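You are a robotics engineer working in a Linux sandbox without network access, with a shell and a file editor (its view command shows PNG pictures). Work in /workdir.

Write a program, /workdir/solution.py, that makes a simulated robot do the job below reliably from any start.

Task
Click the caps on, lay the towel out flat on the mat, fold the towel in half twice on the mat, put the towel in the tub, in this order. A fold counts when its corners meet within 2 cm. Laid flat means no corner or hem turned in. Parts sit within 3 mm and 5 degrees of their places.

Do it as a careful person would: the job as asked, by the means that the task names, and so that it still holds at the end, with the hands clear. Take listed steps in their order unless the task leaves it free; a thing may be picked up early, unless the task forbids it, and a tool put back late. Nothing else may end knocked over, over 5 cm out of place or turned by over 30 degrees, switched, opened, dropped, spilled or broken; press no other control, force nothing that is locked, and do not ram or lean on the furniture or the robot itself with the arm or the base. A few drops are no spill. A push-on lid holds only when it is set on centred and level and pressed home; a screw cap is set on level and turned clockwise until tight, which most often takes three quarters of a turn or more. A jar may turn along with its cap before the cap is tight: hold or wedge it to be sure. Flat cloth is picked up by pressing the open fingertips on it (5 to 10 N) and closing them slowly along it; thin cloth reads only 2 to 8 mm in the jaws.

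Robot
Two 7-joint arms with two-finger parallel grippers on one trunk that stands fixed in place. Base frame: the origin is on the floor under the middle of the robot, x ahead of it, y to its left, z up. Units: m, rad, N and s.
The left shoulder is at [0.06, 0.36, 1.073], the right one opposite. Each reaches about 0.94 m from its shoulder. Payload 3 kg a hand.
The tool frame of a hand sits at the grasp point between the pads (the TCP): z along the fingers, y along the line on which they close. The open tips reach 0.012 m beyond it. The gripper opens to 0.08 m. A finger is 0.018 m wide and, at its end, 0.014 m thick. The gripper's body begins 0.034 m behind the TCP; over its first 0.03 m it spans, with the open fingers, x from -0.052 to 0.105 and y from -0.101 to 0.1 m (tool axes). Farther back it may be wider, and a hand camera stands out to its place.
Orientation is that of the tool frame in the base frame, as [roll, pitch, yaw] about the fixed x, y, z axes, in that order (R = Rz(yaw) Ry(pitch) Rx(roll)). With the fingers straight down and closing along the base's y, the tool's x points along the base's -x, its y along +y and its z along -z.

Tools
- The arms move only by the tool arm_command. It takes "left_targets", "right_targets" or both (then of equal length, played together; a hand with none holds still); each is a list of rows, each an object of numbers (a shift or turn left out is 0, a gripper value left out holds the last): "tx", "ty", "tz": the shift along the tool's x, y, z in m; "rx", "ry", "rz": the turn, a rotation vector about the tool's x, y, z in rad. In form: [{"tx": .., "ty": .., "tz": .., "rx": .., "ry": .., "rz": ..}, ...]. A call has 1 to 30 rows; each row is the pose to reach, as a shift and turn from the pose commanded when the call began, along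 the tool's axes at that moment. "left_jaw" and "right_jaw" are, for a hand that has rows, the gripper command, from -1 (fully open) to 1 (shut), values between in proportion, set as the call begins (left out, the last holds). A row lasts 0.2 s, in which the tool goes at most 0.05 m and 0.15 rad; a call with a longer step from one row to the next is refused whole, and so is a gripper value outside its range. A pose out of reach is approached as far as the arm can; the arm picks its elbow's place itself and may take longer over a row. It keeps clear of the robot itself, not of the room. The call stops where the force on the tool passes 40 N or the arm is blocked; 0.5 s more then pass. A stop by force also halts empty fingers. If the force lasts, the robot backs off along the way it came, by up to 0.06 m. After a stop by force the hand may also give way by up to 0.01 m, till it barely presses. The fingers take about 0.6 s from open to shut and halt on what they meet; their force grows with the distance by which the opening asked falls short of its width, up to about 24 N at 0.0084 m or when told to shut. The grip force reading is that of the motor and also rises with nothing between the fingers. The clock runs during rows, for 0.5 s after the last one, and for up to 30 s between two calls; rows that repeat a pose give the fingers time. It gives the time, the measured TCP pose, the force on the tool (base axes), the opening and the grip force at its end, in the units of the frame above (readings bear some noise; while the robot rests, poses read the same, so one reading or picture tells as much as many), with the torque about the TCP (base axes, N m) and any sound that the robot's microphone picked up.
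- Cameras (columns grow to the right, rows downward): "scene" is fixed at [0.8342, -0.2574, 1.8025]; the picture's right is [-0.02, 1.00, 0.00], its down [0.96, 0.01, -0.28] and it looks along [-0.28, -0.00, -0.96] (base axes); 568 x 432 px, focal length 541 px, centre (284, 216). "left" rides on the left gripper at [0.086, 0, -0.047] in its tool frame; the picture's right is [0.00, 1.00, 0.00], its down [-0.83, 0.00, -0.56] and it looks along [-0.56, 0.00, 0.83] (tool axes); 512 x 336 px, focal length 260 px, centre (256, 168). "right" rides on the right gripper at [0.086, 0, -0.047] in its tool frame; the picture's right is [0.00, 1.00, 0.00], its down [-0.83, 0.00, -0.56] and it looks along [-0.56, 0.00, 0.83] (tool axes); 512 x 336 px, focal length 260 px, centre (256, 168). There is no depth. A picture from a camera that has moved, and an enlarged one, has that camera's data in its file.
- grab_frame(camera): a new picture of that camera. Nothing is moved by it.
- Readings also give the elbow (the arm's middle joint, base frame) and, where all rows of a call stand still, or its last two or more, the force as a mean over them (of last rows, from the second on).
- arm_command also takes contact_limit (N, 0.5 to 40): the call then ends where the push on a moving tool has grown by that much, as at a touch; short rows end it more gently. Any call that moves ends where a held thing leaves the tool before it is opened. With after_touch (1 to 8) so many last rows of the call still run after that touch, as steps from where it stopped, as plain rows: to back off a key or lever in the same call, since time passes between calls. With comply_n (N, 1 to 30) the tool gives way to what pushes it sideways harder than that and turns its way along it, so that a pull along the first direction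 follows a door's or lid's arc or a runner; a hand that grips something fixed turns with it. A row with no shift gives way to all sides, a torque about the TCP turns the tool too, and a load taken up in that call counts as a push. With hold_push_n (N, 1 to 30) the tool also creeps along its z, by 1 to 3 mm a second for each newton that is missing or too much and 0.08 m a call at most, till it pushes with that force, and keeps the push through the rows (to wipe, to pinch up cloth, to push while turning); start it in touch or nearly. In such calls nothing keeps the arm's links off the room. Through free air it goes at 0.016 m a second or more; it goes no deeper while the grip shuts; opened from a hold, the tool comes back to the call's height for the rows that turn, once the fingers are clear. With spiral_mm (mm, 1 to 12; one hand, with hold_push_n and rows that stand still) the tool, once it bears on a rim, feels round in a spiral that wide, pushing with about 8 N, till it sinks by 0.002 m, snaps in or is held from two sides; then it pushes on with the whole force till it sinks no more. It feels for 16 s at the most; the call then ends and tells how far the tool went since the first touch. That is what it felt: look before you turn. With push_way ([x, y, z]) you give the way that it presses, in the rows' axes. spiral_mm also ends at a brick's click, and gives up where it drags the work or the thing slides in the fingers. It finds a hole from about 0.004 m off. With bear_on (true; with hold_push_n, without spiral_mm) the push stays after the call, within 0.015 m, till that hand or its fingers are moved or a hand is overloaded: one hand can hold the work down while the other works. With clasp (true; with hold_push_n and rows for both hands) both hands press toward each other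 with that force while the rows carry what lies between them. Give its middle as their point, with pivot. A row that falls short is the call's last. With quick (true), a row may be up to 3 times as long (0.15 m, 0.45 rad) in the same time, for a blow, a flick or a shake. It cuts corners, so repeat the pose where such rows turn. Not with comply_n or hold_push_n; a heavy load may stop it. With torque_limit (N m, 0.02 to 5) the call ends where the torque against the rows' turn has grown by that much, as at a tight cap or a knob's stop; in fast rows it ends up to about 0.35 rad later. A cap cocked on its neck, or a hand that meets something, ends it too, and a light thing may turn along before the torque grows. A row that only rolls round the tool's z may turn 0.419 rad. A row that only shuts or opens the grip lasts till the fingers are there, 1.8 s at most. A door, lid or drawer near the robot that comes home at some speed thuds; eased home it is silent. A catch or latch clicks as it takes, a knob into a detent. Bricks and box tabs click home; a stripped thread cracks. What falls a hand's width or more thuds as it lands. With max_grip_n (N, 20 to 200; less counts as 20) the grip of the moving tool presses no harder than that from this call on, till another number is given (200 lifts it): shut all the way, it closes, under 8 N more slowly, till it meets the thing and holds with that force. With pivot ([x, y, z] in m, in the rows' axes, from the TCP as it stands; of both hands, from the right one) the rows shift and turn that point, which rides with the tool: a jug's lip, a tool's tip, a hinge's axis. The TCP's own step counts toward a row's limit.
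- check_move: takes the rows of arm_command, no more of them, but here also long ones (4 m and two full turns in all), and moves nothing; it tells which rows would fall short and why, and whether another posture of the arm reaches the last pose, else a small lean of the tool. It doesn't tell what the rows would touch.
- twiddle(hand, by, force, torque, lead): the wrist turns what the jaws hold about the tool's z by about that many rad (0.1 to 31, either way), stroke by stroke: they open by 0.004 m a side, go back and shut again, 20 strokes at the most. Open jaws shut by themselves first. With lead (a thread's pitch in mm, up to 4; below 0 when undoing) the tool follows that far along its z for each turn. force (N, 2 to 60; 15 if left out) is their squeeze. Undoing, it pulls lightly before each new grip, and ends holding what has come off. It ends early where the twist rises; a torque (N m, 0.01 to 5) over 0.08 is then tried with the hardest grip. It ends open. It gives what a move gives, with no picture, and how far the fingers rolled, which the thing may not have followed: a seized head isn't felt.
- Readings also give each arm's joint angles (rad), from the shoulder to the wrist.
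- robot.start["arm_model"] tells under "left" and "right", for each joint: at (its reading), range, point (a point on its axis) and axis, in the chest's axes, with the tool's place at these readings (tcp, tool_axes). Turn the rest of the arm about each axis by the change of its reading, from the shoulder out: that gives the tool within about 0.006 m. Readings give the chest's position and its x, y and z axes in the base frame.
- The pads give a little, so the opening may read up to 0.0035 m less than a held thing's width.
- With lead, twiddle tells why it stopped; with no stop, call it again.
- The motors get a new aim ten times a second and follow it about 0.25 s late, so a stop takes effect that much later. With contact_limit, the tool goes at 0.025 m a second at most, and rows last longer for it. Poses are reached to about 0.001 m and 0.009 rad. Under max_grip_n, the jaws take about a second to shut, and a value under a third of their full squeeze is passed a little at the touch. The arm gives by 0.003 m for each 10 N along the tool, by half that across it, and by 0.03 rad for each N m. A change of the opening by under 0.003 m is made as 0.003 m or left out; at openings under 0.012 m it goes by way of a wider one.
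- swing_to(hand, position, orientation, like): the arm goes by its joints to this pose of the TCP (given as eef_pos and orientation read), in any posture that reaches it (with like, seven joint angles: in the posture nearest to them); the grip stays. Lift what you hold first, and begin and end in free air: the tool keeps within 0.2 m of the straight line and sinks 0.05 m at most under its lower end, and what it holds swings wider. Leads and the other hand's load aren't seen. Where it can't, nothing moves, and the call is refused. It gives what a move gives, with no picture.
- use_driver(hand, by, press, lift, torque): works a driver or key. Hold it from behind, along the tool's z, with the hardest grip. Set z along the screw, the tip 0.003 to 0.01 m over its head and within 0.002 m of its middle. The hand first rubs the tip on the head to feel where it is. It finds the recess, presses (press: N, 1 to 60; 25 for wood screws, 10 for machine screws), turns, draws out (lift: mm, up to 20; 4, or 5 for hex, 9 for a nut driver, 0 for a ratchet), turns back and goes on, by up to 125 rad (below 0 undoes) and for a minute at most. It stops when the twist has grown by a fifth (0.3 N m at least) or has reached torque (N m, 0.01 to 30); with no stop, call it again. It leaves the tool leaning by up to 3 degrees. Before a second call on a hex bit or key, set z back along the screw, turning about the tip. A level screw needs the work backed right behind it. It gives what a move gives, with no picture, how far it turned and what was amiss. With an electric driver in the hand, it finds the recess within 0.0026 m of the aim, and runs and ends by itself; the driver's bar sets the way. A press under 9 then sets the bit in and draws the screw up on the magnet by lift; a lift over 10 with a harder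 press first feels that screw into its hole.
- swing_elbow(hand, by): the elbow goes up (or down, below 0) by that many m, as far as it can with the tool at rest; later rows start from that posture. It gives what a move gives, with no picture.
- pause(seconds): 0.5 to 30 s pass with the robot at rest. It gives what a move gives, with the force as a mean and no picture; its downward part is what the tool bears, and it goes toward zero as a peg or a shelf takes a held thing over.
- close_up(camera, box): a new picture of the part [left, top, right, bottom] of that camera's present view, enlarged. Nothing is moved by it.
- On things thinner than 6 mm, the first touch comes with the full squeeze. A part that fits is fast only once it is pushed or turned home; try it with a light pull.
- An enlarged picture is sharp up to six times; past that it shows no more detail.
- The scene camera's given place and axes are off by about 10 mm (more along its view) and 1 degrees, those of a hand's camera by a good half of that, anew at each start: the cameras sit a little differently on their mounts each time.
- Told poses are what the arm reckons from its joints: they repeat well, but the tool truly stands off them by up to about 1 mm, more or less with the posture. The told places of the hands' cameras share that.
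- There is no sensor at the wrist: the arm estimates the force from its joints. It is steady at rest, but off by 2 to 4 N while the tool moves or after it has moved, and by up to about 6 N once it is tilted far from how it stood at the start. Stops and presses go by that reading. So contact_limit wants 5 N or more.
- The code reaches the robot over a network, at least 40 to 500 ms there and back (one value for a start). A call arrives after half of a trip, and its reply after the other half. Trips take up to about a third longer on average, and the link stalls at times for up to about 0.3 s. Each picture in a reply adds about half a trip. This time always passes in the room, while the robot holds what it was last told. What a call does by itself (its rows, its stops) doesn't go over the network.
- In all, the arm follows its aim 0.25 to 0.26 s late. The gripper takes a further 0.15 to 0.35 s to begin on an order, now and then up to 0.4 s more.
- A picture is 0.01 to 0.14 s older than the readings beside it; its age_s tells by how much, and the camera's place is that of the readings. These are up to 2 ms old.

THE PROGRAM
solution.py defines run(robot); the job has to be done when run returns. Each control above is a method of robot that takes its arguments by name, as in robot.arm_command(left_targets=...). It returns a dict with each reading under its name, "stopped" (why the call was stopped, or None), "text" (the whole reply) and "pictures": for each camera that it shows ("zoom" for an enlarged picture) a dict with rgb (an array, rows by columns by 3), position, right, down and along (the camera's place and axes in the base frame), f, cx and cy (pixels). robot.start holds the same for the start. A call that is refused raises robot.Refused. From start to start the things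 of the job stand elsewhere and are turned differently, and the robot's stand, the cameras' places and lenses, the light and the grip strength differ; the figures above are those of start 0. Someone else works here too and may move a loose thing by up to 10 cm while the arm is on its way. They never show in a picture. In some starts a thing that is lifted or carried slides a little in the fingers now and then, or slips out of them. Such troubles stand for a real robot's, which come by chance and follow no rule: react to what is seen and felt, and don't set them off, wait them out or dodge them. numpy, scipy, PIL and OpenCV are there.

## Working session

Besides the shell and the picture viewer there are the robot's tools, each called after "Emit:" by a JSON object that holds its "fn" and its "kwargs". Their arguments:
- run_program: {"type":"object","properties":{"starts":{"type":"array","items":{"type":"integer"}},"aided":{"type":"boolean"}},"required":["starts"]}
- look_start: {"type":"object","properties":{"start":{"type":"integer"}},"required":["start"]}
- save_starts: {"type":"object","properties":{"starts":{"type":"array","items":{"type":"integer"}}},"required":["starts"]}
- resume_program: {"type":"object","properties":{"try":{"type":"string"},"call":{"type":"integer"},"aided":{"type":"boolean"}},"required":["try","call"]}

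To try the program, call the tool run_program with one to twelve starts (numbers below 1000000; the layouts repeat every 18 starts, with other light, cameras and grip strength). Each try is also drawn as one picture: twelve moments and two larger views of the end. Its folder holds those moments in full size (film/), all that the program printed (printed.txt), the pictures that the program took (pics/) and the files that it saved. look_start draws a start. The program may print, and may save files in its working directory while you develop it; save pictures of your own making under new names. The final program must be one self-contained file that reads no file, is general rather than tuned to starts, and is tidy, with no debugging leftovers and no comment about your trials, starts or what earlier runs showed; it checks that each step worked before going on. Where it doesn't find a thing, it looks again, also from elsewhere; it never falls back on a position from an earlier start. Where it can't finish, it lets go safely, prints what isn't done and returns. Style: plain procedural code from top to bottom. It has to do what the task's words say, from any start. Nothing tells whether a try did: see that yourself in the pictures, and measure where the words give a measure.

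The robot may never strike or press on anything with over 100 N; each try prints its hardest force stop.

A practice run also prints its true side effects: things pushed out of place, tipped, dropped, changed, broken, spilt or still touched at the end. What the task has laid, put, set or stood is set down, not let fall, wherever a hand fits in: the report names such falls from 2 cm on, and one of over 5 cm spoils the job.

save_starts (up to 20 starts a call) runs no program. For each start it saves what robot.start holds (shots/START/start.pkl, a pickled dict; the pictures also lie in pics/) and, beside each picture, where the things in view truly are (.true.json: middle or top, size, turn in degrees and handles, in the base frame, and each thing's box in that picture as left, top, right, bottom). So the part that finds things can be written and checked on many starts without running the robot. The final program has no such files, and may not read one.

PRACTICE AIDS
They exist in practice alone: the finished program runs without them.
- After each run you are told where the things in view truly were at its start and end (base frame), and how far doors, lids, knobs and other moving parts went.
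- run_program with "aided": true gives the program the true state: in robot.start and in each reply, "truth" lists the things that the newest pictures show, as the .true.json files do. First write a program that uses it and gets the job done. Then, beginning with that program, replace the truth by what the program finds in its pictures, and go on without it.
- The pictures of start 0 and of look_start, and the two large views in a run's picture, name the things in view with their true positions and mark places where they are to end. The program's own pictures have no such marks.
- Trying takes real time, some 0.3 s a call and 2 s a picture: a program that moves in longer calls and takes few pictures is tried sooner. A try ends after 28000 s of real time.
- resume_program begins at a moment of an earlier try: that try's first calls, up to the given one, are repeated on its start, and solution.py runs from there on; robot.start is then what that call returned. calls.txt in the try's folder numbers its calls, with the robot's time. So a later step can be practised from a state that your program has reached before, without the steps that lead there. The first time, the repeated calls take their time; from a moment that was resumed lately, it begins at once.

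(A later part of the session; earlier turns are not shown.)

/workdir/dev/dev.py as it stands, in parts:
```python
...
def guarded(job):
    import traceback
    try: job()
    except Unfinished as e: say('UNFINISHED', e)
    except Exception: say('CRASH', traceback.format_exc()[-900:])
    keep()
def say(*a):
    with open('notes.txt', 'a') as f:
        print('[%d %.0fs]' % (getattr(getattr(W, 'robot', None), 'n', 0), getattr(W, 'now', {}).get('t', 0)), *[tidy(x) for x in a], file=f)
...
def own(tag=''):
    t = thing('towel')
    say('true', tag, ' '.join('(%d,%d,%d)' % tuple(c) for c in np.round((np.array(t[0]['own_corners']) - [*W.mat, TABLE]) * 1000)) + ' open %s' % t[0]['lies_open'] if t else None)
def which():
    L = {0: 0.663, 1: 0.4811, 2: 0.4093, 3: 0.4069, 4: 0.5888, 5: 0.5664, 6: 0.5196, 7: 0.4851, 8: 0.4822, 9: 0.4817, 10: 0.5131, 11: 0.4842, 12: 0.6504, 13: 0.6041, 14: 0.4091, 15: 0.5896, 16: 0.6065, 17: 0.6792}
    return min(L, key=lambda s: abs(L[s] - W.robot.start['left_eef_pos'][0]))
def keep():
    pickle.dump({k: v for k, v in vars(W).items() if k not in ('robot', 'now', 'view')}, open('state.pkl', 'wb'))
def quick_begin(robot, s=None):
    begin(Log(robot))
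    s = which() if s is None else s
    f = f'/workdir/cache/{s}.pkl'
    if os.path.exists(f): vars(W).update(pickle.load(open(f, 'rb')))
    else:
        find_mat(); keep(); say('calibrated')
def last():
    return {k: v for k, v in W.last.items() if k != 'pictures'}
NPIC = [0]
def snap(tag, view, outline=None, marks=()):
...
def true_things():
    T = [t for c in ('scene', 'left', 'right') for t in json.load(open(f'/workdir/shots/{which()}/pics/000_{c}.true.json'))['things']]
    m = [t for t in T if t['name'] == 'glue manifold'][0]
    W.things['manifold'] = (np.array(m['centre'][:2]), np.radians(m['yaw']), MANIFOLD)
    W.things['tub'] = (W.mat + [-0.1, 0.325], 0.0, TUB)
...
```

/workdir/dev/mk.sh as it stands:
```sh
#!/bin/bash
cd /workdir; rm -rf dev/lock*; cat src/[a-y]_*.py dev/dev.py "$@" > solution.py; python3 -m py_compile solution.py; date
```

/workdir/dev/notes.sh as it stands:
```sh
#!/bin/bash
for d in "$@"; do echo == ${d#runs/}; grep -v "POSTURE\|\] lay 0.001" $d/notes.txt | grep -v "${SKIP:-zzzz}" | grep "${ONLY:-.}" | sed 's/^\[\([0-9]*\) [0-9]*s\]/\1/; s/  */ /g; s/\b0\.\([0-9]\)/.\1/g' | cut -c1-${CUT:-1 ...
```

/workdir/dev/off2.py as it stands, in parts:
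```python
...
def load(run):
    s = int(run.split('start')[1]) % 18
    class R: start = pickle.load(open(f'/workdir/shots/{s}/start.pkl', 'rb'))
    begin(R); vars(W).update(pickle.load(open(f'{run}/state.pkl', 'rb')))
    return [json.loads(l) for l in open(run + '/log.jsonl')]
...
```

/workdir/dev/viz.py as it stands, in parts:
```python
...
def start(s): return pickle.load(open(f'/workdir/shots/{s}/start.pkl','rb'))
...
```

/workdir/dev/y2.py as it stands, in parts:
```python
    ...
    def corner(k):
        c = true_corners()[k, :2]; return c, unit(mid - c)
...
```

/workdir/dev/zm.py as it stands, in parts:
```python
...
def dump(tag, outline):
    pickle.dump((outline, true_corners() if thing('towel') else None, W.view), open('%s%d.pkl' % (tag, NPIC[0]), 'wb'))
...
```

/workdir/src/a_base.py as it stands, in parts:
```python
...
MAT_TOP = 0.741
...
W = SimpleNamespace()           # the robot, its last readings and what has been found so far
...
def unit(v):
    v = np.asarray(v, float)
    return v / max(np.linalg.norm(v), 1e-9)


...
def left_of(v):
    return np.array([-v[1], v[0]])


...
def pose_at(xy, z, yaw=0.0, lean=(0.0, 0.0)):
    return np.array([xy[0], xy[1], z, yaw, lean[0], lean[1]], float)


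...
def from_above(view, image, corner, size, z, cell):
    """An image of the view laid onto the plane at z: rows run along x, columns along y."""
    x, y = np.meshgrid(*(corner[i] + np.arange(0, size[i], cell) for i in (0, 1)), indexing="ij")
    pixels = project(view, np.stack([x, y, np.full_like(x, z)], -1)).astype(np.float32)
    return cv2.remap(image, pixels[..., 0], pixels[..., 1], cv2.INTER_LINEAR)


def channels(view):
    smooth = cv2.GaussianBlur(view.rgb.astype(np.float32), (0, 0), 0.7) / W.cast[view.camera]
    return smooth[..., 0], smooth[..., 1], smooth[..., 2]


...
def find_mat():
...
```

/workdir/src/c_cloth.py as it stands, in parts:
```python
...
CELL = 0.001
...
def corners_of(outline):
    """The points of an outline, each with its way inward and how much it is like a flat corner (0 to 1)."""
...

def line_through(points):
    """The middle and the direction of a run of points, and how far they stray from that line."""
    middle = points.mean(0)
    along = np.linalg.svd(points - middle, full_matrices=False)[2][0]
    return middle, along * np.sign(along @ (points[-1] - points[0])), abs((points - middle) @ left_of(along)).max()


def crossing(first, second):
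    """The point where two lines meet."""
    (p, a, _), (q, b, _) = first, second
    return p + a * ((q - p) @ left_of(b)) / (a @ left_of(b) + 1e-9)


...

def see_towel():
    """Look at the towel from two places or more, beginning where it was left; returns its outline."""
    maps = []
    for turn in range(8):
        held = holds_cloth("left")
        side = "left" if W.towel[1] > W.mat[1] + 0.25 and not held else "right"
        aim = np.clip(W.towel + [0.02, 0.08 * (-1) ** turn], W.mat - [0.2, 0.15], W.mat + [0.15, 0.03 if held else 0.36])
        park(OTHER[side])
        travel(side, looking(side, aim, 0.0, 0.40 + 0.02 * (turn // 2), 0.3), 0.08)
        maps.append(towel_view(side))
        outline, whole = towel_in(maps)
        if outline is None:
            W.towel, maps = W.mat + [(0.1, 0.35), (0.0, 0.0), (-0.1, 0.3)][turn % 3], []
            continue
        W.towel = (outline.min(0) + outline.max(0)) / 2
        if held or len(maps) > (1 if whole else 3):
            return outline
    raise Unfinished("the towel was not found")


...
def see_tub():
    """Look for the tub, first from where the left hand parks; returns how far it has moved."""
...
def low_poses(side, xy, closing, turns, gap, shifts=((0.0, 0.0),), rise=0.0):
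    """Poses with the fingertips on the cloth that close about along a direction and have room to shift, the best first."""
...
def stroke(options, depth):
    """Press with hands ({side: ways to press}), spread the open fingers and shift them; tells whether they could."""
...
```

```bash
cd /workdir && python3 - <<'E'
s = open('dev/dev.py').read()
s = s.replace('''    f = f'/workdir/cache/{s}.pkl'
    if os.path.exists(f): vars(W).update(pickle.load(open(f, 'rb')))
    else:
        find_mat(); keep(); say('calibrated')''', '''    f = f'/workdir/cache/{s}.pkl'
    key = lambda st: '%.3f' % sum(st['pictures'][c]['f'] for c in ('left', 'right', 'scene'))
    if key(robot.start) != key(pickle.load(open(f'/workdir/shots/{s}/start.pkl', 'rb'))): f = f'/workdir/cache/{s}_{key(robot.start)}.pkl'
    if os.path.exists(f): vars(W).update(pickle.load(open(f, 'rb')))
    else:
        find_mat(); keep(); say('calibrated'); pickle.dump({k: getattr(W, k) for k in ('mat', 'error', 'cast')}, open(f, 'wb'))''')
open('dev/dev.py', 'w').write(s)

s = open('src/c_cloth.py').read()
s = s.replace('''def line_through(points):''', '''def tucked_corners(outline):
    """Places where two hems head for a corner whose tip is turned under, the likeliest first."""
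    count, found = len(outline), []
    runs = [line_through(outline[(i + np.arange(36)) % count]) for i in range(count)]
    for i, width in itertools.product(range(0, count, 2), range(24, 100, 4)):
        before, after = runs[(i - 36) % count], runs[(i + width) % count]
        if left_of(before[1]) @ after[1] > 0.8:
            fold, inward = outline[(i + np.arange(2, width - 2)) % count], unit(after[1] - before[1])
            (middle, along, stray), tucked = line_through(fold), np.linalg.norm(fold - crossing(before, after), axis=1).min()
            flaws = np.array([before[1] @ after[1] / 0.3, max(before[2], after[2]) / 0.002, stray / 0.003, along @ inward / 0.5])
            if tucked > 0.008 and flaws @ flaws < 2.6 and is_smooth(middle, 0.035):
                found.append(SimpleNamespace(xy=middle, inward=unit(inward + left_of(along)), tucked=tucked, flaw=flaws @ flaws))
    return sorted(found, key=lambda corner: corner.flaw)


def line_through(points):''')
s = s.replace('''def see_towel():''', '''def wrinkles_in(view, maps):
    """The points of the towel at which its shading changes sharply."""
    light = np.log(from_above(view, channels(view)[0], W.mat + [-0.3, -0.3], (0.62, 0.86), MAT_TOP + 0.002, CELL) + 1)
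    inner = cv2.erode(np.uint8((maps[-1] > 0) & (np.min(maps, 0) >= 0)), np.ones((9, 9))) > 0
    return W.mat - 0.3 + CELL * np.argwhere(inner & (np.hypot(*np.gradient(cv2.GaussianBlur(light, (0, 0), 0.8))) > 0.03))


def is_smooth(xy, radius):
    return np.sum(np.linalg.norm(W.wrinkles - xy, axis=1) < radius) < 25


def see_towel():''')
s = s.replace('''        if held or len(maps) > (1 if whole else 3):
            return outline''', '''        if held or len(maps) > (1 if whole else 3):
            W.wrinkles = wrinkles_in(W.view, maps)
            return outline''')
open('src/c_cloth.py', 'w').write(s)
E
cat > dev/x14.py <<'E'
def job():
    see_tub(); W.towel = W.mat + [0.12, 0.33]
    for k in range(2):
        outline = see_towel()
        clean = [c for c in corners_of(outline) if c.square > 0.4 and is_smooth(c.xy, 0.045)]
        found = tucked_corners(outline); snap('heap', W.view, outline, [c.xy for c in found[:1]])
        say('clean', [c.square for c in clean], 'tucked', len(found), found[:1]); own()
        if clean or not found: return
        c = found[0]; at, depth, more = [(0.010, 0.0005, 0.012), (0.008 + c.tucked, 0.0015, 0.012), (0.010, 0.002, 0.025)][W.v]
        shift = (2 * c.tucked + more) * c.inward
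        options = [SimpleNamespace(pose=p, gap=0.0, shift=pose_at(shift, 0)) for p in low_poses('left', c.xy + at * c.inward, left_of(c.inward), (0.0, 0.3, -0.3, 0.6, -0.6), 0.0, [(0, 0), shift])]
        stroke({'left': options}, depth)
    outline = see_towel(); snap('heap', W.view, outline); own(); say([c.square for c in corners_of(outline) if is_smooth(c.xy, 0.045)])
def run(robot):
    quick_begin(robot); true_things()
    s = which()
    for k in range(3):
        try: os.mkdir(f'/workdir/dev/lock{s}_{k}'); W.v = k; break
        except FileExistsError: pass
    say('v', W.v); guarded(job)
E
bash dev/mk.sh dev/zm.py dev/x14.py
```

```text
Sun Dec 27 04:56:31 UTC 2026
```

Emit:
{"fn": "run_program", "kwargs": {"starts": [3,7,9,15,21,25,27,33,39,43,45,51], "aided": true}}

```text
start 3: the program ran to its end; ended at 51 s after 38 calls; force stops 0; side effects: none; picture: runs/084_start3/film.png
truly, at the start (base frame, m): glue manifold middle [0.585, -0.419, 0.763], turned -89.0 degrees; yellow port cap middle [0.634, -0.374, 0.749], turned -160.0 degrees; yellow port cap middle [0.489, -0.379, 0.749], turned -36.0 degrees; yellow port cap middle [0.386, -0.386, 0.749], turned 22.0 degrees; yellow port cap middle [0.47, -0.432, 0.749], turned -61.0 degrees; towel middle [0.68, 0.172, 0.756], its own corners [[0.658, 0.177, 0.741], [0.61, 0.128, 0.755], [0.646, 0.152, 0.773], [0.749, 0.232, 0.741]], 28% lying open; mat top [0.54, -0.155, 0.741], turned -90.0 degrees; tub top [0.44, 0.17, 0.744], turned -90.0 degrees; tub middle [0.44, 0.17, 0.765], turned -90.0 degrees
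truly, at the end (base frame, m): glue manifold middle [0.585, -0.419, 0.763], turned -89.0 degrees; yellow port cap middle [0.634, -0.374, 0.749], turned -160.0 degrees; yellow port cap middle [0.489, -0.379, 0.749], turned -36.0 degrees; yellow port cap middle [0.386, -0.386, 0.749], turned 22.0 degrees; yellow port cap middle [0.47, -0.432, 0.749], turned -61.0 degrees; towel middle [0.66, 0.222, 0.753], its own corners [[0.637, 0.211, 0.741], [0.591, 0.177, 0.759], [0.632, 0.198, 0.771], [0.73, 0.278, 0.741]], 28% lying open; mat top [0.54, -0.155, 0.741], turned -90.0 degrees; tub top [0.44, 0.17, 0.744], turned -90.0 degrees; rubber stamp middle [0.49, 0.455, 0.918], turned -90.0 degrees; tub middle [0.44, 0.17, 0.765], turned -90.0 degrees; scrap tray middle [0.72, -0.425, 0.755], turned -90.0 degrees; burnt screen middle [0.79, 0.005, 0.765], turned -90.0 degrees; screen retainer middle [0.82, 0.065, 0.745], turned -90.0 degrees; filter bell middle [0.785, -0.295, 0.777], turned -90.0 degrees; new screen middle [0.775, -0.055, 0.765], turned -90.0 degrees

start 7: the program ran to its end; ended at 36 s after 22 calls; force stops 0; side effects: none; picture: runs/084_start7/film.png
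truly, at the start (base frame, m): glue manifold middle [0.682, -0.487, 0.763], turned -94.0 degrees; yellow port cap middle [0.472, -0.45, 0.749], turned -31.0 degrees; yellow port cap middle [0.55, -0.441, 0.749], turned -150.0 degrees; yellow port cap middle [0.617, -0.435, 0.749], turned -75.0 degrees; yellow port cap middle [0.523, -0.486, 0.749], turned 136.0 degrees; towel middle [0.793, 0.158, 0.756], its own corners [[0.77, 0.152, 0.741], [0.761, 0.08, 0.744], [0.744, 0.13, 0.766], [0.835, 0.248, 0.741]], 26% lying open; mat top [0.64, -0.205, 0.741], turned -90.0 degrees; tub top [0.54, 0.12, 0.744], turned -90.0 degrees; tub middle [0.54, 0.12, 0.765], turned -90.0 degrees; scrap tray middle [0.82, -0.475, 0.755], turned -90.0 degrees; test record slip middle [0.475, 0.39, 0.881], its own corners [[0.425, 0.424, 0.88], [0.425, 0.356, 0.881], [0.525, 0.356, 0.88], [0.525, 0.424, 0.88]], 100% lying open
truly, at the end (base frame, m): glue manifold middle [0.682, -0.487, 0.763], turned -94.0 degrees; yellow port cap middle [0.472, -0.45, 0.749], turned -31.0 degrees; yellow port cap middle [0.55, -0.441, 0.749], turned -150.0 degrees; yellow port cap middle [0.617, -0.435, 0.749], turned -75.0 degrees; yellow port cap middle [0.523, -0.486, 0.749], turned 136.0 degrees; towel middle [0.795, 0.151, 0.755], its own corners [[0.77, 0.151, 0.741], [0.757, 0.078, 0.743], [0.743, 0.128, 0.767], [0.844, 0.21, 0.741]], 24% lying open; mat top [0.64, -0.205, 0.741], turned -90.0 degrees; tub top [0.54, 0.12, 0.744], turned -90.0 degrees; burnt screen middle [0.89, -0.045, 0.765], turned -90.0 degrees; screen retainer middle [0.92, 0.015, 0.745], turned -90.0 degrees; new screen middle [0.875, -0.105, 0.765], turned -90.0 degrees; tub middle [0.54, 0.12, 0.765], turned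 -90.0 degrees; glue filter base middle [0.895, -0.22, 0.803], turned -90.0 degrees

start 9: the program ran to its end; ended at 55 s after 38 calls; force stops 0; side effects: none; picture: runs/084_start9/film.png
truly, at the start (base frame, m): glue manifold middle [0.58, -0.519, 0.763], turned -151.0 degrees; yellow port cap middle [0.47, -0.557, 0.749], turned -110.0 degrees; yellow port cap middle [0.372, -0.393, 0.749], turned 66.0 degrees; yellow port cap middle [0.572, -0.432, 0.749], turned -64.0 degrees; yellow port cap middle [0.418, -0.428, 0.749], turned 24.0 degrees; towel middle [0.69, 0.085, 0.755], its own corners [[0.668, 0.085, 0.741], [0.657, 0.012, 0.749], [0.654, 0.031, 0.752], [0.738, 0.179, 0.741]], 27% lying open; mat top [0.59, -0.205, 0.741], turned -90.0 degrees; tub top [0.49, 0.12, 0.744], turned -90.0 degrees; tub middle [0.49, 0.12, 0.765], turned -90.0 degrees; test record slip middle [0.425, 0.39, 0.881], its own corners [[0.375, 0.424, 0.88], [0.375, 0.356, 0.881], [0.475, 0.356, 0.88], [0.475, 0.424, 0.88]], 100% lying open; rubber stamp middle [0.54, 0.405, 0.918], turned -90.0 degrees; test record slip middle [0.429, 0.462, 0.881], its own corners [[0.379, 0.496, 0.88], [0.379, 0.428, 0.88], [0.479, 0.428, 0.88], [0.479, 0.496, 0.88]], 100% lying open
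truly, at the end (base frame, m): glue manifold middle [0.58, -0.519, 0.763], turned -151.0 degrees; yellow port cap middle [0.47, -0.557, 0.749], turned -110.0 degrees; yellow port cap middle [0.372, -0.393, 0.749], turned 66.0 degrees; yellow port cap middle [0.572, -0.432, 0.749], turned -64.0 degrees; yellow port cap middle [0.418, -0.428, 0.749], turned 24.0 degrees; towel middle [0.674, 0.133, 0.754], its own corners [[0.653, 0.131, 0.741], [0.634, 0.07, 0.751], [0.634, 0.086, 0.757], [0.724, 0.188, 0.741]], 23% lying open; mat top [0.59, -0.205, 0.741], turned -90.0 degrees; tub top [0.49, 0.12, 0.744], turned -90.0 degrees; burnt screen middle [0.84, -0.045, 0.765], turned -90.0 degrees; tub middle [0.49, 0.12, 0.765], turned -90.0 degrees; new screen middle [0.825, -0.105, 0.765], turned -90.0 degrees; screen retainer middle [0.87, 0.015, 0.745], turned -90.0 degrees; rubber stamp middle [0.54, 0.405, 0.918], turned -90.0 degrees; scrap tray middle [0.77, -0.475, 0.755], turned -90.0 degrees; glue filter base middle [0.845, -0.22, 0.803], turned -90.0 degrees

start 15: the program ran to its end; ended at 56 s after 35 calls; force stops 0; side effects: none; picture: runs/084_start15/film.png
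truly, at the start (base frame, m): glue manifold middle [0.549, -0.657, 0.763], turned 98.0 degrees; yellow port cap middle [0.64, -0.639, 0.749], turned -30.0 degrees; yellow port cap middle [0.411, -0.626, 0.749], turned -138.0 degrees; yellow port cap middle [0.359, -0.708, 0.749], turned -63.0 degrees; yellow port cap middle [0.471, -0.627, 0.749], turned 5.0 degrees; towel middle [0.711, -0.031, 0.755], its own corners [[0.69, -0.037, 0.741], [0.692, -0.111, 0.743], [0.672, -0.082, 0.761], [0.751, 0.063, 0.741]], 28% lying open; mat top [0.54, -0.355, 0.741], turned -90.0 degrees; tub top [0.44, -0.03, 0.744], turned -90.0 degrees; rubber stamp middle [0.49, 0.255, 0.918], turned -90.0 degrees; tub middle [0.44, -0.03, 0.765], turned -90.0 degrees; test record slip middle [0.375, 0.24, 0.881], its own corners [[0.325, 0.274, 0.88], [0.325, 0.206, 0.881], [0.425, 0.206, 0.88], [0.425, 0.274, 0.88]], 100% lying open; stem guide block middle [0.59, 0.335, 0.895], turned -96.0 degrees; scrap tray middle [0.72, -0.625, 0.755], turned -90.0 degrees; filter bell middle [0.785, -0.495, 0.777], turned -90.0 degrees; burnt screen middle [0.79, -0.195, 0.765], turned -90.0 degrees; screen retainer middle [0.82, -0.135, 0.745], turned -90.0 degrees
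truly, at the end (base frame, m): glue manifold middle [0.549, -0.657, 0.763], turned 98.0 degrees; yellow port cap middle [0.64, -0.639, 0.749], turned -30.0 degrees; yellow port cap middle [0.411, -0.626, 0.749], turned -138.0 degrees; yellow port cap middle [0.359, -0.708, 0.749], turned -63.0 degrees; yellow port cap middle [0.471, -0.627, 0.749], turned 5.0 degrees; towel middle [0.704, 0.018, 0.753], its own corners [[0.679, 0.011, 0.741], [0.674, -0.051, 0.743], [0.657, -0.021, 0.76], [0.762, 0.073, 0.741]], 25% lying open; mat top [0.54, -0.355, 0.741], turned -90.0 degrees; tub top [0.44, -0.03, 0.744], turned -90.0 degrees; burnt screen middle [0.79, -0.195, 0.765], turned -90.0 degrees; screen retainer middle [0.82, -0.135, 0.745], turned -90.0 degrees; tub middle [0.44, -0.03, 0.765], turned -90.0 degrees; new screen middle [0.775, -0.255, 0.765], turned -90.0 degrees; rubber stamp middle [0.49, 0.255, 0.918], turned -90.0 degrees; scrap tray middle [0.72, -0.625, 0.755], turned -90.0 degrees; filter bell middle [0.785, -0.495, 0.777], turned -90.0 degrees; stem guide block middle [0.59, 0.335, 0.895], turned -96.0 degrees

start 21: the program ran to its end; ended at 71 s after 52 calls; force stops 0; side effects: none; picture: runs/084_start21/film.png
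truly, at the start (base frame, m): glue manifold middle [0.585, -0.419, 0.763], turned -89.0 degrees; yellow port cap middle [0.634, -0.374, 0.749], turned -160.0 degrees; yellow port cap middle [0.488, -0.379, 0.749], turned -36.0 degrees; yellow port cap middle [0.386, -0.386, 0.749], turned 22.0 degrees; yellow port cap middle [0.47, -0.433, 0.749], turned -61.0 degrees; towel middle [0.68, 0.172, 0.756], its own corners [[0.658, 0.177, 0.741], [0.61, 0.127, 0.755], [0.646, 0.152, 0.773], [0.749, 0.232, 0.741]], 28% lying open; mat top [0.54, -0.155, 0.741], turned -90.0 degrees; tub top [0.44, 0.17, 0.744], turned -90.0 degrees; tub middle [0.44, 0.17, 0.765], turned -90.0 degrees; scrap tray middle [0.72, -0.425, 0.755], turned -90.0 degrees; filter bell middle [0.785, -0.295, 0.777], turned -90.0 degrees; black thumb nut middle [0.815, -0.36, 0.749], turned -90.0 degrees; burnt screen middle [0.79, 0.005, 0.765], turned -90.0 degrees; new screen middle [0.775, -0.055, 0.765], turned -90.0 degrees; screen retainer middle [0.82, 0.065, 0.745], turned -90.0 degrees; glue filter base middle [0.795, -0.17, 0.803], turned -90.0 degrees
truly, at the end (base frame, m): glue manifold middle [0.585, -0.419, 0.763], turned -89.0 degrees; yellow port cap middle [0.634, -0.374, 0.749], turned -160.0 degrees; yellow port cap middle [0.488, -0.379, 0.749], turned -36.0 degrees; yellow port cap middle [0.386, -0.386, 0.749], turned 22.0 degrees; yellow port cap middle [0.47, -0.433, 0.749], turned -61.0 degrees; towel middle [0.622, 0.228, 0.754], its own corners [[0.604, 0.211, 0.741], [0.566, 0.169, 0.759], [0.603, 0.2, 0.772], [0.688, 0.293, 0.741]], 27% lying open; mat top [0.54, -0.155, 0.741], turned -90.0 degrees; tub top [0.44, 0.17, 0.744], turned -90.0 degrees; tub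 middle [0.44, 0.17, 0.765], turned -90.0 degrees; burnt screen middle [0.79, 0.005, 0.765], turned -90.0 degrees; screen retainer middle [0.82, 0.065, 0.745], turned -90.0 degrees; new screen middle [0.775, -0.055, 0.765], turned -90.0 degrees; scrap tray middle [0.72, -0.425, 0.755], turned -90.0 degrees; filter bell middle [0.785, -0.295, 0.777], turned -90.0 degrees

start 25: the program ran to its end; ended at 71 s after 52 calls; force stops 0; side effects: none; picture: runs/084_start25/film.png
truly, at the start (base frame, m): glue manifold middle [0.682, -0.487, 0.763], turned -94.0 degrees; yellow port cap middle [0.472, -0.45, 0.749], turned -31.0 degrees; yellow port cap middle [0.55, -0.441, 0.749], turned -150.0 degrees; yellow port cap middle [0.617, -0.435, 0.749], turned -75.0 degrees; yellow port cap middle [0.523, -0.486, 0.749], turned 136.0 degrees; towel middle [0.793, 0.158, 0.756], its own corners [[0.77, 0.153, 0.741], [0.761, 0.08, 0.744], [0.744, 0.13, 0.766], [0.835, 0.248, 0.741]], 26% lying open; mat top [0.64, -0.205, 0.741], turned -90.0 degrees; tub top [0.54, 0.12, 0.744], turned -90.0 degrees; tub middle [0.54, 0.12, 0.765], turned -90.0 degrees; new screen middle [0.875, -0.105, 0.765], turned -90.0 degrees; burnt screen middle [0.89, -0.045, 0.765], turned -90.0 degrees; screen retainer middle [0.92, 0.015, 0.745], turned -90.0 degrees; glue filter base middle [0.895, -0.22, 0.803], turned -90.0 degrees
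truly, at the end (base frame, m): glue manifold middle [0.682, -0.487, 0.763], turned -94.0 degrees; yellow port cap middle [0.472, -0.45, 0.749], turned -31.0 degrees; yellow port cap middle [0.55, -0.441, 0.749], turned -150.0 degrees; yellow port cap middle [0.617, -0.435, 0.749], turned -75.0 degrees; yellow port cap middle [0.523, -0.486, 0.749], turned 136.0 degrees; towel middle [0.784, 0.202, 0.754], its own corners [[0.756, 0.203, 0.741], [0.737, 0.137, 0.744], [0.73, 0.189, 0.77], [0.858, 0.249, 0.741]], 25% lying open; mat top [0.64, -0.205, 0.741], turned -90.0 degrees; tub top [0.54, 0.12, 0.744], turned -90.0 degrees; tub middle [0.54, 0.12, 0.765], turned -90.0 degrees; burnt screen middle [0.89, -0.045, 0.765], turned -90.0 degrees; screen retainer middle [0.92, 0.015, 0.745], turned -90.0 degrees; new screen middle [0.875, -0.105, 0.765], turned -90.0 degrees

start 27: the program ran to its end; ended at 80 s after 52 calls; force stops 0; side effects: none; picture: runs/084_start27/film.png
truly, at the start (base frame, m): glue manifold middle [0.58, -0.519, 0.763], turned -151.0 degrees; yellow port cap middle [0.47, -0.557, 0.749], turned -110.0 degrees; yellow port cap middle [0.372, -0.393, 0.749], turned 66.0 degrees; yellow port cap middle [0.572, -0.432, 0.749], turned -64.0 degrees; yellow port cap middle [0.418, -0.428, 0.749], turned 24.0 degrees; towel middle [0.69, 0.085, 0.755], its own corners [[0.668, 0.085, 0.741], [0.657, 0.012, 0.749], [0.654, 0.031, 0.752], [0.738, 0.179, 0.741]], 27% lying open; mat top [0.59, -0.205, 0.741], turned -90.0 degrees; tub top [0.49, 0.12, 0.744], turned -90.0 degrees; tub middle [0.49, 0.12, 0.765], turned -90.0 degrees; test record slip middle [0.425, 0.39, 0.881], its own corners [[0.375, 0.424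, 0.88], [0.375, 0.356, 0.881], [0.475, 0.356, 0.88], [0.475, 0.424, 0.88]], 100% lying open; new screen middle [0.825, -0.105, 0.765], turned -90.0 degrees; burnt screen middle [0.84, -0.045, 0.765], turned -90.0 degrees
truly, at the end (base frame, m): glue manifold middle [0.58, -0.519, 0.763], turned -151.0 degrees; yellow port cap middle [0.47, -0.557, 0.749], turned -110.0 degrees; yellow port cap middle [0.372, -0.393, 0.749], turned 66.0 degrees; yellow port cap middle [0.572, -0.432, 0.749], turned -64.0 degrees; yellow port cap middle [0.418, -0.428, 0.749], turned 24.0 degrees; towel middle [0.671, 0.141, 0.754], its own corners [[0.649, 0.138, 0.741], [0.631, 0.078, 0.752], [0.631, 0.095, 0.759], [0.719, 0.191, 0.741]], 23% lying open; mat top [0.59, -0.205, 0.741], turned -90.0 degrees; tub top [0.49, 0.12, 0.744], turned -90.0 degrees; tub middle [0.49, 0.12, 0.765], turned -90.0 degrees; burnt screen middle [0.84, -0.045, 0.765], turned -90.0 degrees; new screen middle [0.825, -0.105, 0.765], turned -90.0 degrees; screen retainer middle [0.87, 0.015, 0.745], turned -90.0 degrees; scrap tray middle [0.77, -0.475, 0.755], turned -90.0 degrees; glue filter base middle [0.845, -0.22, 0.803], turned -90.0 degrees; test record slip middle [0.425, 0.39, 0.881], its own corners [[0.375, 0.424, 0.88], [0.375, 0.356, 0.881], [0.475, 0.356, 0.88], [0.475, 0.424, 0.88]], 100% lying open

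start 33: the program ran to its end; ended at 85 s after 56 calls; force stops 0; side effects: none; picture: runs/084_start33/film.png
truly, at the start (base frame, m): glue manifold middle [0.549, -0.657, 0.763], turned 98.0 degrees; yellow port cap middle [0.64, -0.639, 0.749], turned -30.0 degrees; yellow port cap middle [0.411, -0.626, 0.749], turned -138.0 degrees; yellow port cap middle [0.359, -0.708, 0.749], turned -63.0 degrees; yellow port cap middle [0.471, -0.627, 0.749], turned 5.0 degrees; towel middle [0.711, -0.031, 0.755], its own corners [[0.69, -0.037, 0.741], [0.692, -0.111, 0.743], [0.672, -0.082, 0.761], [0.751, 0.063, 0.741]], 28% lying open; mat top [0.54, -0.355, 0.741], turned -90.0 degrees; tub top [0.44, -0.03, 0.744], turned -90.0 degrees; rubber stamp middle [0.49, 0.255, 0.918], turned -90.0 degrees; tub middle [0.44, -0.03, 0.765], turned -90.0 degrees
truly, at the end (base frame, m): glue manifold middle [0.549, -0.657, 0.763], turned 98.0 degrees; yellow port cap middle [0.64, -0.639, 0.749], turned -30.0 degrees; yellow port cap middle [0.411, -0.626, 0.749], turned -138.0 degrees; yellow port cap middle [0.359, -0.708, 0.749], turned -63.0 degrees; yellow port cap middle [0.471, -0.627, 0.749], turned 5.0 degrees; towel middle [0.705, 0.012, 0.753], its own corners [[0.68, 0.009, 0.741], [0.678, -0.06, 0.743], [0.66, -0.032, 0.757], [0.764, 0.101, 0.741]], 26% lying open; mat top [0.54, -0.355, 0.741], turned -90.0 degrees; tub top [0.44, -0.03, 0.744], turned -90.0 degrees; rubber stamp middle [0.49, 0.255, 0.918], turned -90.0 degrees; tub middle [0.44, -0.03, 0.765], turned -90.0 degrees; scrap tray middle [0.72, -0.625, 0.755], turned -90.0 degrees; burnt screen middle [0.79, -0.195, 0.765], turned -90.0 degrees; screen retainer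 middle [0.82, -0.135, 0.745], turned -90.0 degrees; filter bell middle [0.785, -0.495, 0.777], turned -90.0 degrees; new screen middle [0.775, -0.255, 0.765], turned -90.0 degrees

start 39: the program ran to its end; ended at 80 s after 56 calls; force stops 0; side effects: none; picture: runs/084_start39/film.png
truly, at the start (base frame, m): glue manifold middle [0.585, -0.419, 0.763], turned -89.0 degrees; yellow port cap middle [0.634, -0.374, 0.749], turned -160.0 degrees; yellow port cap middle [0.488, -0.379, 0.749], turned -36.0 degrees; yellow port cap middle [0.386, -0.386, 0.749], turned 22.0 degrees; yellow port cap middle [0.47, -0.433, 0.749], turned -61.0 degrees; towel middle [0.68, 0.172, 0.756], its own corners [[0.658, 0.177, 0.741], [0.61, 0.127, 0.755], [0.646, 0.152, 0.773], [0.749, 0.232, 0.741]], 28% lying open; mat top [0.54, -0.155, 0.741], turned -90.0 degrees; tub top [0.44, 0.17, 0.744], turned -90.0 degrees; scrap tray middle [0.72, -0.425, 0.755], turned -90.0 degrees; tub middle [0.44, 0.17, 0.765], turned -90.0 degrees; filter bell middle [0.785, -0.295, 0.777], turned -90.0 degrees; black thumb nut middle [0.815, -0.36, 0.749], turned -90.0 degrees; glue filter base middle [0.795, -0.17, 0.803], turned -90.0 degrees; test record slip middle [0.375, 0.44, 0.881], its own corners [[0.325, 0.474, 0.88], [0.325, 0.406, 0.881], [0.425, 0.406, 0.88], [0.425, 0.474, 0.88]], 100% lying open; rubber stamp middle [0.49, 0.455, 0.918], turned -90.0 degrees
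truly, at the end (base frame, m): glue manifold middle [0.585, -0.419, 0.763], turned -89.0 degrees; yellow port cap middle [0.634, -0.374, 0.749], turned -160.0 degrees; yellow port cap middle [0.488, -0.379, 0.749], turned -36.0 degrees; yellow port cap middle [0.386, -0.386, 0.749], turned 22.0 degrees; yellow port cap middle [0.47, -0.433, 0.749], turned -61.0 degrees; towel middle [0.7, 0.297, 0.752], its own corners [[0.671, 0.305, 0.741], [0.622, 0.262, 0.755], [0.667, 0.28, 0.759], [0.807, 0.296, 0.741]], 29% lying open; mat top [0.54, -0.155, 0.741], turned -90.0 degrees; rubber stamp middle [0.49, 0.455, 0.918], turned -90.0 degrees; bronze bush middle [0.59, 0.535, 0.912], slid to 0.0 (shut 0.0, open 0.01); tub middle [0.44, 0.17, 0.765], turned -90.0 degrees; stem guide block middle [0.59, 0.535, 0.895], turned -96.0 degrees; scrap tray middle [0.72, -0.425, 0.755], turned -90.0 degrees; burnt screen middle [0.79, 0.005, 0.765], turned -90.0 degrees; test record slip middle [0.375, 0.44, 0.881], its own corners [[0.325, 0.474, 0.88], [0.325, 0.406, 0.881], [0.425, 0.406, 0.88], [0.425, 0.474, 0.88]], 100% lying open; screen retainer middle [0.82, 0.065, 0.745], turned -90.0 degrees; ink pad middle [0.485, 0.555, 0.886], turned -88.0 degrees
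truly, parts that move: bronze bush slides from 0 (shut) to 10 (open) mm: 0 at the start, 0 to 0 on the way, 0 at the end

start 43: the program ran to its end; ended at 70 s after 52 calls; force stops 0; side effects: none; picture: runs/084_start43/film.png
truly, at the start (base frame, m): glue manifold middle [0.682, -0.487, 0.763], turned -94.0 degrees; yellow port cap middle [0.472, -0.45, 0.749], turned -31.0 degrees; yellow port cap middle [0.55, -0.441, 0.749], turned -150.0 degrees; yellow port cap middle [0.617, -0.435, 0.749], turned -75.0 degrees; yellow port cap middle [0.523, -0.486, 0.749], turned 136.0 degrees; towel middle [0.793, 0.158, 0.756], its own corners [[0.77, 0.153, 0.741], [0.761, 0.08, 0.744], [0.744, 0.13, 0.766], [0.835, 0.248, 0.741]], 26% lying open; mat top [0.64, -0.205, 0.741], turned -90.0 degrees; tub top [0.54, 0.12, 0.744], turned -90.0 degrees; tub middle [0.54, 0.12, 0.765], turned -90.0 degrees; burnt screen middle [0.89, -0.045, 0.765], turned -90.0 degrees; new screen middle [0.875, -0.105, 0.765], turned -90.0 degrees; rubber stamp middle [0.59, 0.405, 0.918], turned -90.0 degrees; screen retainer middle [0.92, 0.015, 0.745], turned -90.0 degrees; glue filter base middle [0.895, -0.22, 0.803], turned -90.0 degrees
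truly, at the end (base frame, m): glue manifold middle [0.682, -0.487, 0.763], turned -94.0 degrees; yellow port cap middle [0.472, -0.45, 0.749], turned -31.0 degrees; yellow port cap middle [0.55, -0.441, 0.749], turned -150.0 degrees; yellow port cap middle [0.617, -0.435, 0.749], turned -75.0 degrees; yellow port cap middle [0.523, -0.486, 0.749], turned 136.0 degrees; towel middle [0.782, 0.205, 0.754], its own corners [[0.755, 0.205, 0.741], [0.737, 0.139, 0.744], [0.728, 0.189, 0.77], [0.856, 0.251, 0.741]], 24% lying open; mat top [0.64, -0.205, 0.741], turned -90.0 degrees; tub top [0.54, 0.12, 0.744], turned -90.0 degrees; tub middle [0.54, 0.12, 0.765], turned -90.0 degrees; burnt screen middle [0.89, -0.045, 0.765], turned -90.0 degrees; screen retainer middle [0.92, 0.015, 0.745], turned -90.0 degrees; new screen middle [0.875, -0.105, 0.765], turned -90.0 degrees

start 45: the program ran to its end; ended at 74 s after 52 calls; force stops 0; side effects: none; picture: runs/084_start45/film.png
truly, at the start (base frame, m): glue manifold middle [0.58, -0.519, 0.763], turned -151.0 degrees; yellow port cap middle [0.47, -0.557, 0.749], turned -110.0 degrees; yellow port cap middle [0.372, -0.393, 0.749], turned 66.0 degrees; yellow port cap middle [0.572, -0.432, 0.749], turned -64.0 degrees; yellow port cap middle [0.418, -0.428, 0.749], turned 24.0 degrees; towel middle [0.69, 0.085, 0.755], its own corners [[0.668, 0.085, 0.741], [0.657, 0.012, 0.749], [0.654, 0.031, 0.752], [0.738, 0.179, 0.741]], 27% lying open; mat top [0.59, -0.205, 0.741], turned -90.0 degrees; tub top [0.49, 0.12, 0.744], turned -90.0 degrees; tub middle [0.49, 0.12, 0.765], turned -90.0 degrees; scrap tray middle [0.77, -0.475, 0.755], turned -90.0 degrees; rubber stamp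 middle [0.54, 0.405, 0.918], turned -90.0 degrees; test record slip middle [0.425, 0.39, 0.881], its own corners [[0.375, 0.424, 0.88], [0.375, 0.356, 0.881], [0.475, 0.356, 0.88], [0.475, 0.424, 0.88]], 100% lying open; burnt screen middle [0.84, -0.045, 0.765], turned -90.0 degrees; new screen middle [0.825, -0.105, 0.765], turned -90.0 degrees; filter bell middle [0.835, -0.345, 0.777], turned -90.0 degrees; screen retainer middle [0.87, 0.015, 0.745], turned -90.0 degrees
truly, at the end (base frame, m): glue manifold middle [0.58, -0.519, 0.763], turned -151.0 degrees; yellow port cap middle [0.47, -0.557, 0.749], turned -110.0 degrees; yellow port cap middle [0.372, -0.393, 0.749], turned 66.0 degrees; yellow port cap middle [0.572, -0.432, 0.749], turned -64.0 degrees; yellow port cap middle [0.418, -0.428, 0.749], turned 24.0 degrees; towel middle [0.675, 0.132, 0.754], its own corners [[0.652, 0.129, 0.741], [0.634, 0.069, 0.752], [0.633, 0.085, 0.759], [0.724, 0.184, 0.741]], 23% lying open; mat top [0.59, -0.205, 0.741], turned -90.0 degrees; tub top [0.49, 0.12, 0.744], turned -90.0 degrees; burnt screen middle [0.84, -0.045, 0.765], turned -90.0 degrees; tub middle [0.49, 0.12, 0.765], turned -90.0 degrees; new screen middle [0.825, -0.105, 0.765], turned -90.0 degrees; screen retainer middle [0.87, 0.015, 0.745], turned -90.0 degrees; rubber stamp middle [0.54, 0.405, 0.918], turned -90.0 degrees; scrap tray middle [0.77, -0.475, 0.755], turned -90.0 degrees; glue filter base middle [0.845, -0.22, 0.803], turned -90.0 degrees

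start 51: the program ran to its end; ended at 81 s after 52 calls; force stops 0; side effects: none; picture: runs/084_start51/film.png
truly, at the start (base frame, m): glue manifold middle [0.549, -0.657, 0.763], turned 98.0 degrees; yellow port cap middle [0.64, -0.639, 0.749], turned -30.0 degrees; yellow port cap middle [0.411, -0.626, 0.749], turned -138.0 degrees; yellow port cap middle [0.359, -0.708, 0.749], turned -63.0 degrees; yellow port cap middle [0.471, -0.627, 0.749], turned 5.0 degrees; towel middle [0.711, -0.031, 0.755], its own corners [[0.69, -0.037, 0.741], [0.692, -0.111, 0.743], [0.672, -0.082, 0.761], [0.751, 0.063, 0.741]], 28% lying open; mat top [0.54, -0.355, 0.741], turned -90.0 degrees; tub top [0.44, -0.03, 0.744], turned -90.0 degrees; tub middle [0.44, -0.03, 0.765], turned -90.0 degrees; rubber stamp middle [0.49, 0.255, 0.918], turned -90.0 degrees; burnt screen middle [0.79, -0.195, 0.765], turned -90.0 degrees; screen retainer middle [0.82, -0.135, 0.745], turned -90.0 degrees; new screen middle [0.775, -0.255, 0.765], turned -90.0 degrees; test record slip middle [0.375, 0.24, 0.881], its own corners [[0.325, 0.274, 0.88], [0.325, 0.206, 0.881], [0.425, 0.206, 0.88], [0.425, 0.274, 0.88]], 100% lying open
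truly, at the end (base frame, m): glue manifold middle [0.549, -0.657, 0.763], turned 98.0 degrees; yellow port cap middle [0.64, -0.639, 0.749], turned -30.0 degrees; yellow port cap middle [0.411, -0.626, 0.749], turned -138.0 degrees; yellow port cap middle [0.359, -0.708, 0.749], turned -63.0 degrees; yellow port cap middle [0.471, -0.627, 0.749], turned 5.0 degrees; towel middle [0.703, 0.016, 0.753], its own corners [[0.678, 0.01, 0.741], [0.673, -0.053, 0.743], [0.657, -0.023, 0.76], [0.759, 0.072, 0.741]], 25% lying open; mat top [0.54, -0.355, 0.741], turned -90.0 degrees; tub top [0.44, -0.03, 0.744], turned -90.0 degrees; burnt screen middle [0.79, -0.195, 0.765], turned -90.0 degrees; screen retainer middle [0.82, -0.135, 0.745], turned -90.0 degrees; tub middle [0.44, -0.03, 0.765], turned -90.0 degrees; new screen middle [0.775, -0.255, 0.765], turned -90.0 degrees; rubber stamp middle [0.49, 0.255, 0.918], turned -90.0 degrees; scrap tray middle [0.72, -0.625, 0.755], turned -90.0 degrees; filter bell middle [0.785, -0.495, 0.777], turned -90.0 degrees; test record slip middle [0.375, 0.24, 0.881], its own corners [[0.325, 0.274, 0.88], [0.325, 0.206, 0.881], [0.425, 0.206, 0.88], [0.425, 0.274, 0.88]], 100% lying open
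```

```bash
cd /workdir && ONLY="clean\|stroke\|\] v \|ODD\|CRASH" CUT=110 bash dev/notes.sh runs/084_start{3,7,9,15,21,25,27,33}; cat > dev/hc.py <<'E'
import sys, cv2, numpy as np, glob
rows = []
for run in sys.argv[2:]:
    for f in sorted(glob.glob(run + '/s0*_heap.jpg'))[:3] + [None] * 3:
        if len(rows) % 3 == 0 and f is None: break
        if f is None: rows.append(np.zeros((260, 280, 3), np.uint8)); continue
        im = cv2.imread(f)[0:260, 60:340].copy(); cv2.putText(im, run[-7:], (2, 12), 0, 0.45, (0, 255, 255), 1); rows.append(im)
n = int(sys.argv[1])
while len(rows) % n: rows.append(np.zeros((260, 280, 3), np.uint8))
cv2.imwrite('/workdir/pics/m.png', np.vstack([np.hstack(rows[i:i + n]) for i in range(0, len(rows), n)]))
E
python3 dev/hc.py 6 runs/084_start{3,7,9,15,21,25,27,33}
```

```text
== 084_start3
0 v 0
9 clean () tucked 52 (<xy=[.679 .099] inward=[.081 .997] tucked=.02558 flaw=1.52>)
14 stroke l y-1.7 l0.0 g0 s63 F[-1. 1. 1.]
22 clean () tucked 5 (<xy=[.808 .224] inward=[-.999 .053] tucked=.02885 flaw=2.342>)
27 stroke l y-.1 l0.0 g0 s69 F[1. 1. 3.]
== 084_start7
0 v 0
9 clean () tucked 45 (<xy=[.828 .255] inward=[ .187 -.982] tucked=.01628 flaw=.8441>)
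14 stroke l y1.8 l0.0 g0 s44 F[-1. 2. 3.]
22 clean () tucked 0 ()
== 084_start9
0 v 0
9 clean () tucked 85 (<xy=[.732 .185] inward=[-.029 -1. ] tucked=.01443 flaw=.6144>)
14 stroke l y-1.6 l0.0 g0 s40 F[1. 1. 4.]
25 clean () tucked 51 (<xy=[.719 .008] inward=[-.372 .928] tucked=.02584 flaw=.7524>)
30 stroke l y-1.2 l0.1 g0 s63 F[ 1. -1. 3.]
== 084_start15
0 v 0
9 clean () tucked 45 (<xy=[.743 .073] inward=[ .17 -.985] tucked=.02032 flaw=.8525>)
14 stroke l y-1.4 l0.0 g0 s52 F[0. 1. 5.]
22 clean () tucked 1 (<xy=[ .736 -.112] inward=[-.187 .982] tucked=.02731 flaw=2.566>)
27 stroke l y-1.4 l0.2 g0 s66 F[ 1. -2. 4.]
== 084_start21
17 v 0
26 clean () tucked 54 (<xy=[.681 .099] inward=[.089 .996] tucked=.02732 flaw=1.338>)
31 stroke l y-1.7 l0.0 g0 s66 F[-0. -2. 1.]
39 clean () tucked 16 (<xy=[.81 .218] inward=[-.991 .131] tucked=.0505 flaw=2.093>)
44 stroke l y-.1 l0.0 g0 s112 F[ 3. -1. 2.]
== 084_start25
17 v 0
26 clean () tucked 44 (<xy=[.82 .254] inward=[ .185 -.983] tucked=.01685 flaw=.7683>)
31 stroke l y1.8 l0.0 g0 s45 F[-1. 2. 6.]
39 clean () tucked 6 (<xy=[.809 .083] inward=[-.246 .969] tucked=.02617 flaw=2.302>)
44 stroke l y-1.3 l0.0 g0 s64 F[-1. -0. 4.]
== 084_start27
17 v 2
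26 clean () tucked 84 (<xy=[.737 .185] inward=[-.049 -.999] tucked=.014 flaw=.6007>)
31 stroke l y-1.6 l0.0 g0 s52 F[0. 1. 3.]
39 clean () tucked 53 (<xy=[.717 .005] inward=[-.345 .939] tucked=.02522 flaw=1.158>)
44 stroke l y-1.2 l0.2 g0 s75 F[-2. -1. 3.]
== 084_start33
17 v 1
27 clean () tucked 39 (<xy=[.743 .072] inward=[ .163 -.987] tucked=.02021 flaw=1.001>)
32 stroke l y-1.4 l0.0 g0 s52 F[-1. 1. 4.]
40 clean () tucked 8 (<xy=[ .732 -.116] inward=[-.161 .987] tucked=.02281 flaw=2.03>)
45 stroke l y-1.4 l0.1 g0 s57 F[-2. -1. 3.]
```

View /workdir/pics/m.png

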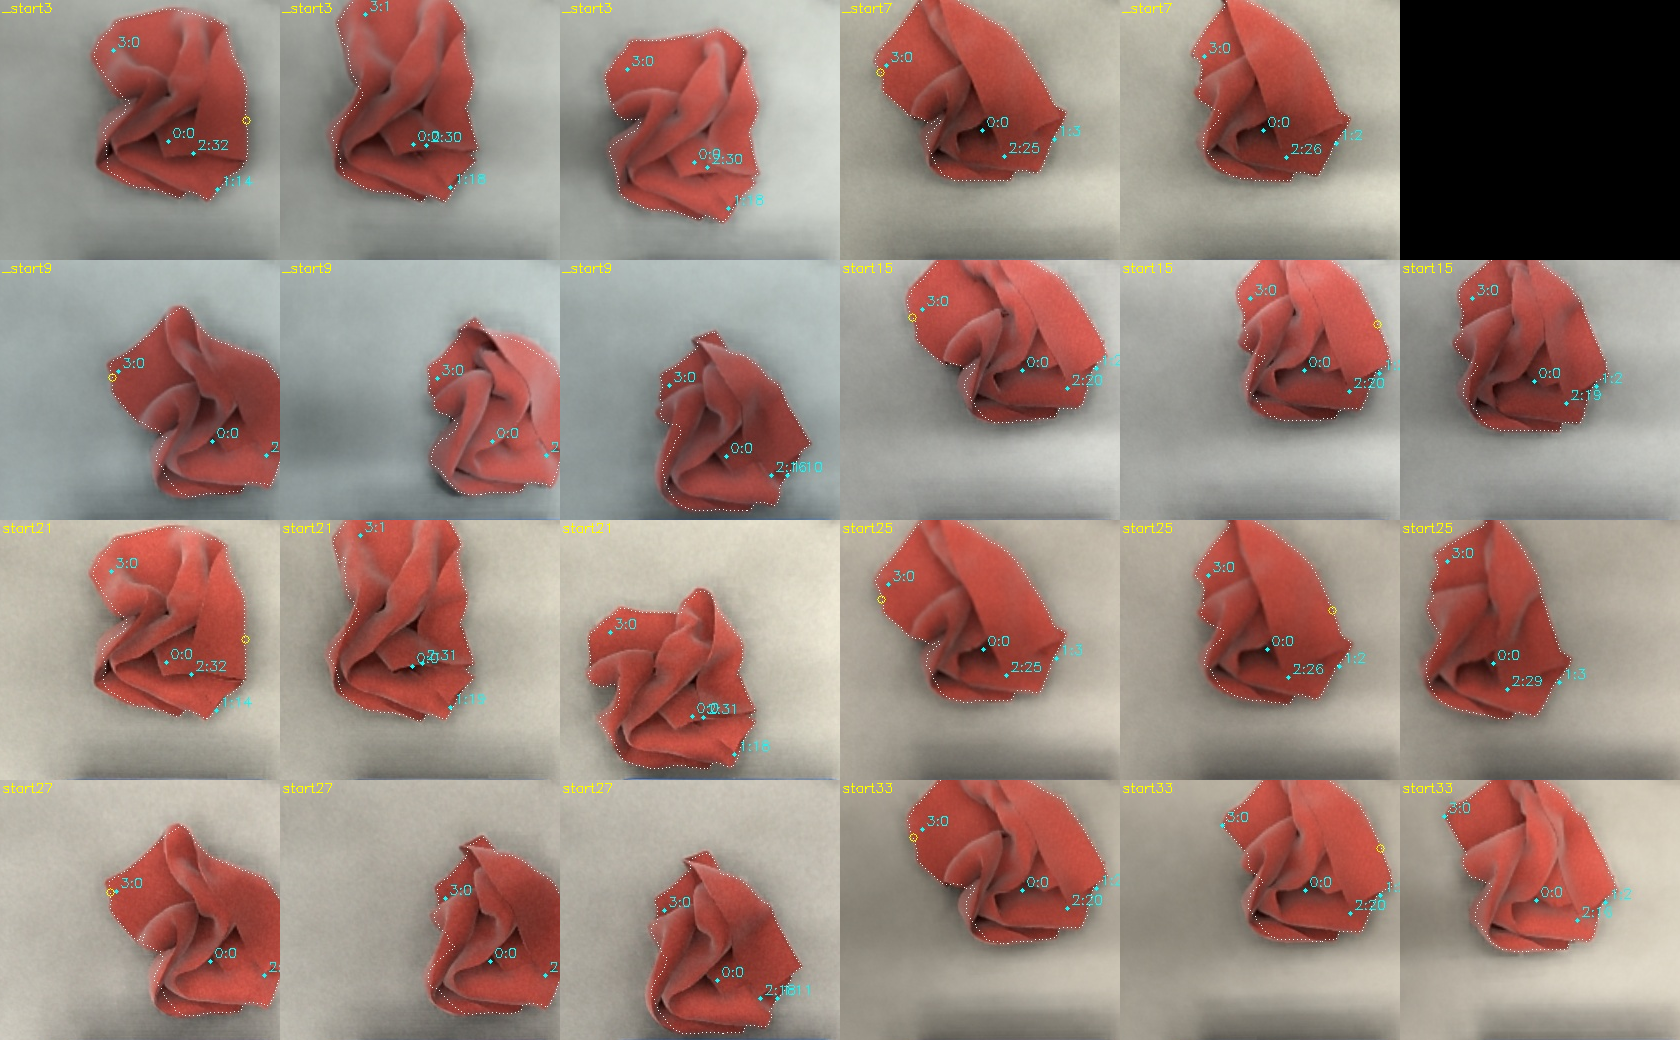

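```bash
cd /workdir && ONLY="clean\|\] v \|ODD\|CRASH" CUT=110 bash dev/notes.sh runs/084_start{39,43,45,51}; python3 dev/hc.py 6 runs/084_start{39,43,45,51}
```

```text
== 084_start39
17 v 1
27 clean () tucked 44 (<xy=[.678 .098] inward=[.083 .997] tucked=.02489 flaw=1.614>)
40 clean () tucked 4 (<xy=[.678 .156] inward=[.146 .989] tucked=.03057 flaw=2.46>)
== 084_start43
17 v 0
26 clean () tucked 41 (<xy=[.825 .253] inward=[ .163 -.987] tucked=.01714 flaw=.7299>)
39 clean () tucked 6 (<xy=[.811 .082] inward=[-.247 .969] tucked=.02684 flaw=2.141>)
== 084_start45
17 v 0
26 clean () tucked 83 (<xy=[.736 .185] inward=[-.037 -.999] tucked=.01312 flaw=.7671>)
39 clean () tucked 61 (<xy=[.719 .008] inward=[-.393 .92 ] tucked=.02593 flaw=1.074>)
== 084_start51
17 v 0
26 clean () tucked 36 (<xy=[.743 .073] inward=[ .148 -.989] tucked=.02066 flaw=.9181>)
39 clean () tucked 7 (<xy=[ .736 -.112] inward=[-.197 .98 ] tucked=.02674 flaw=2.277>)
```

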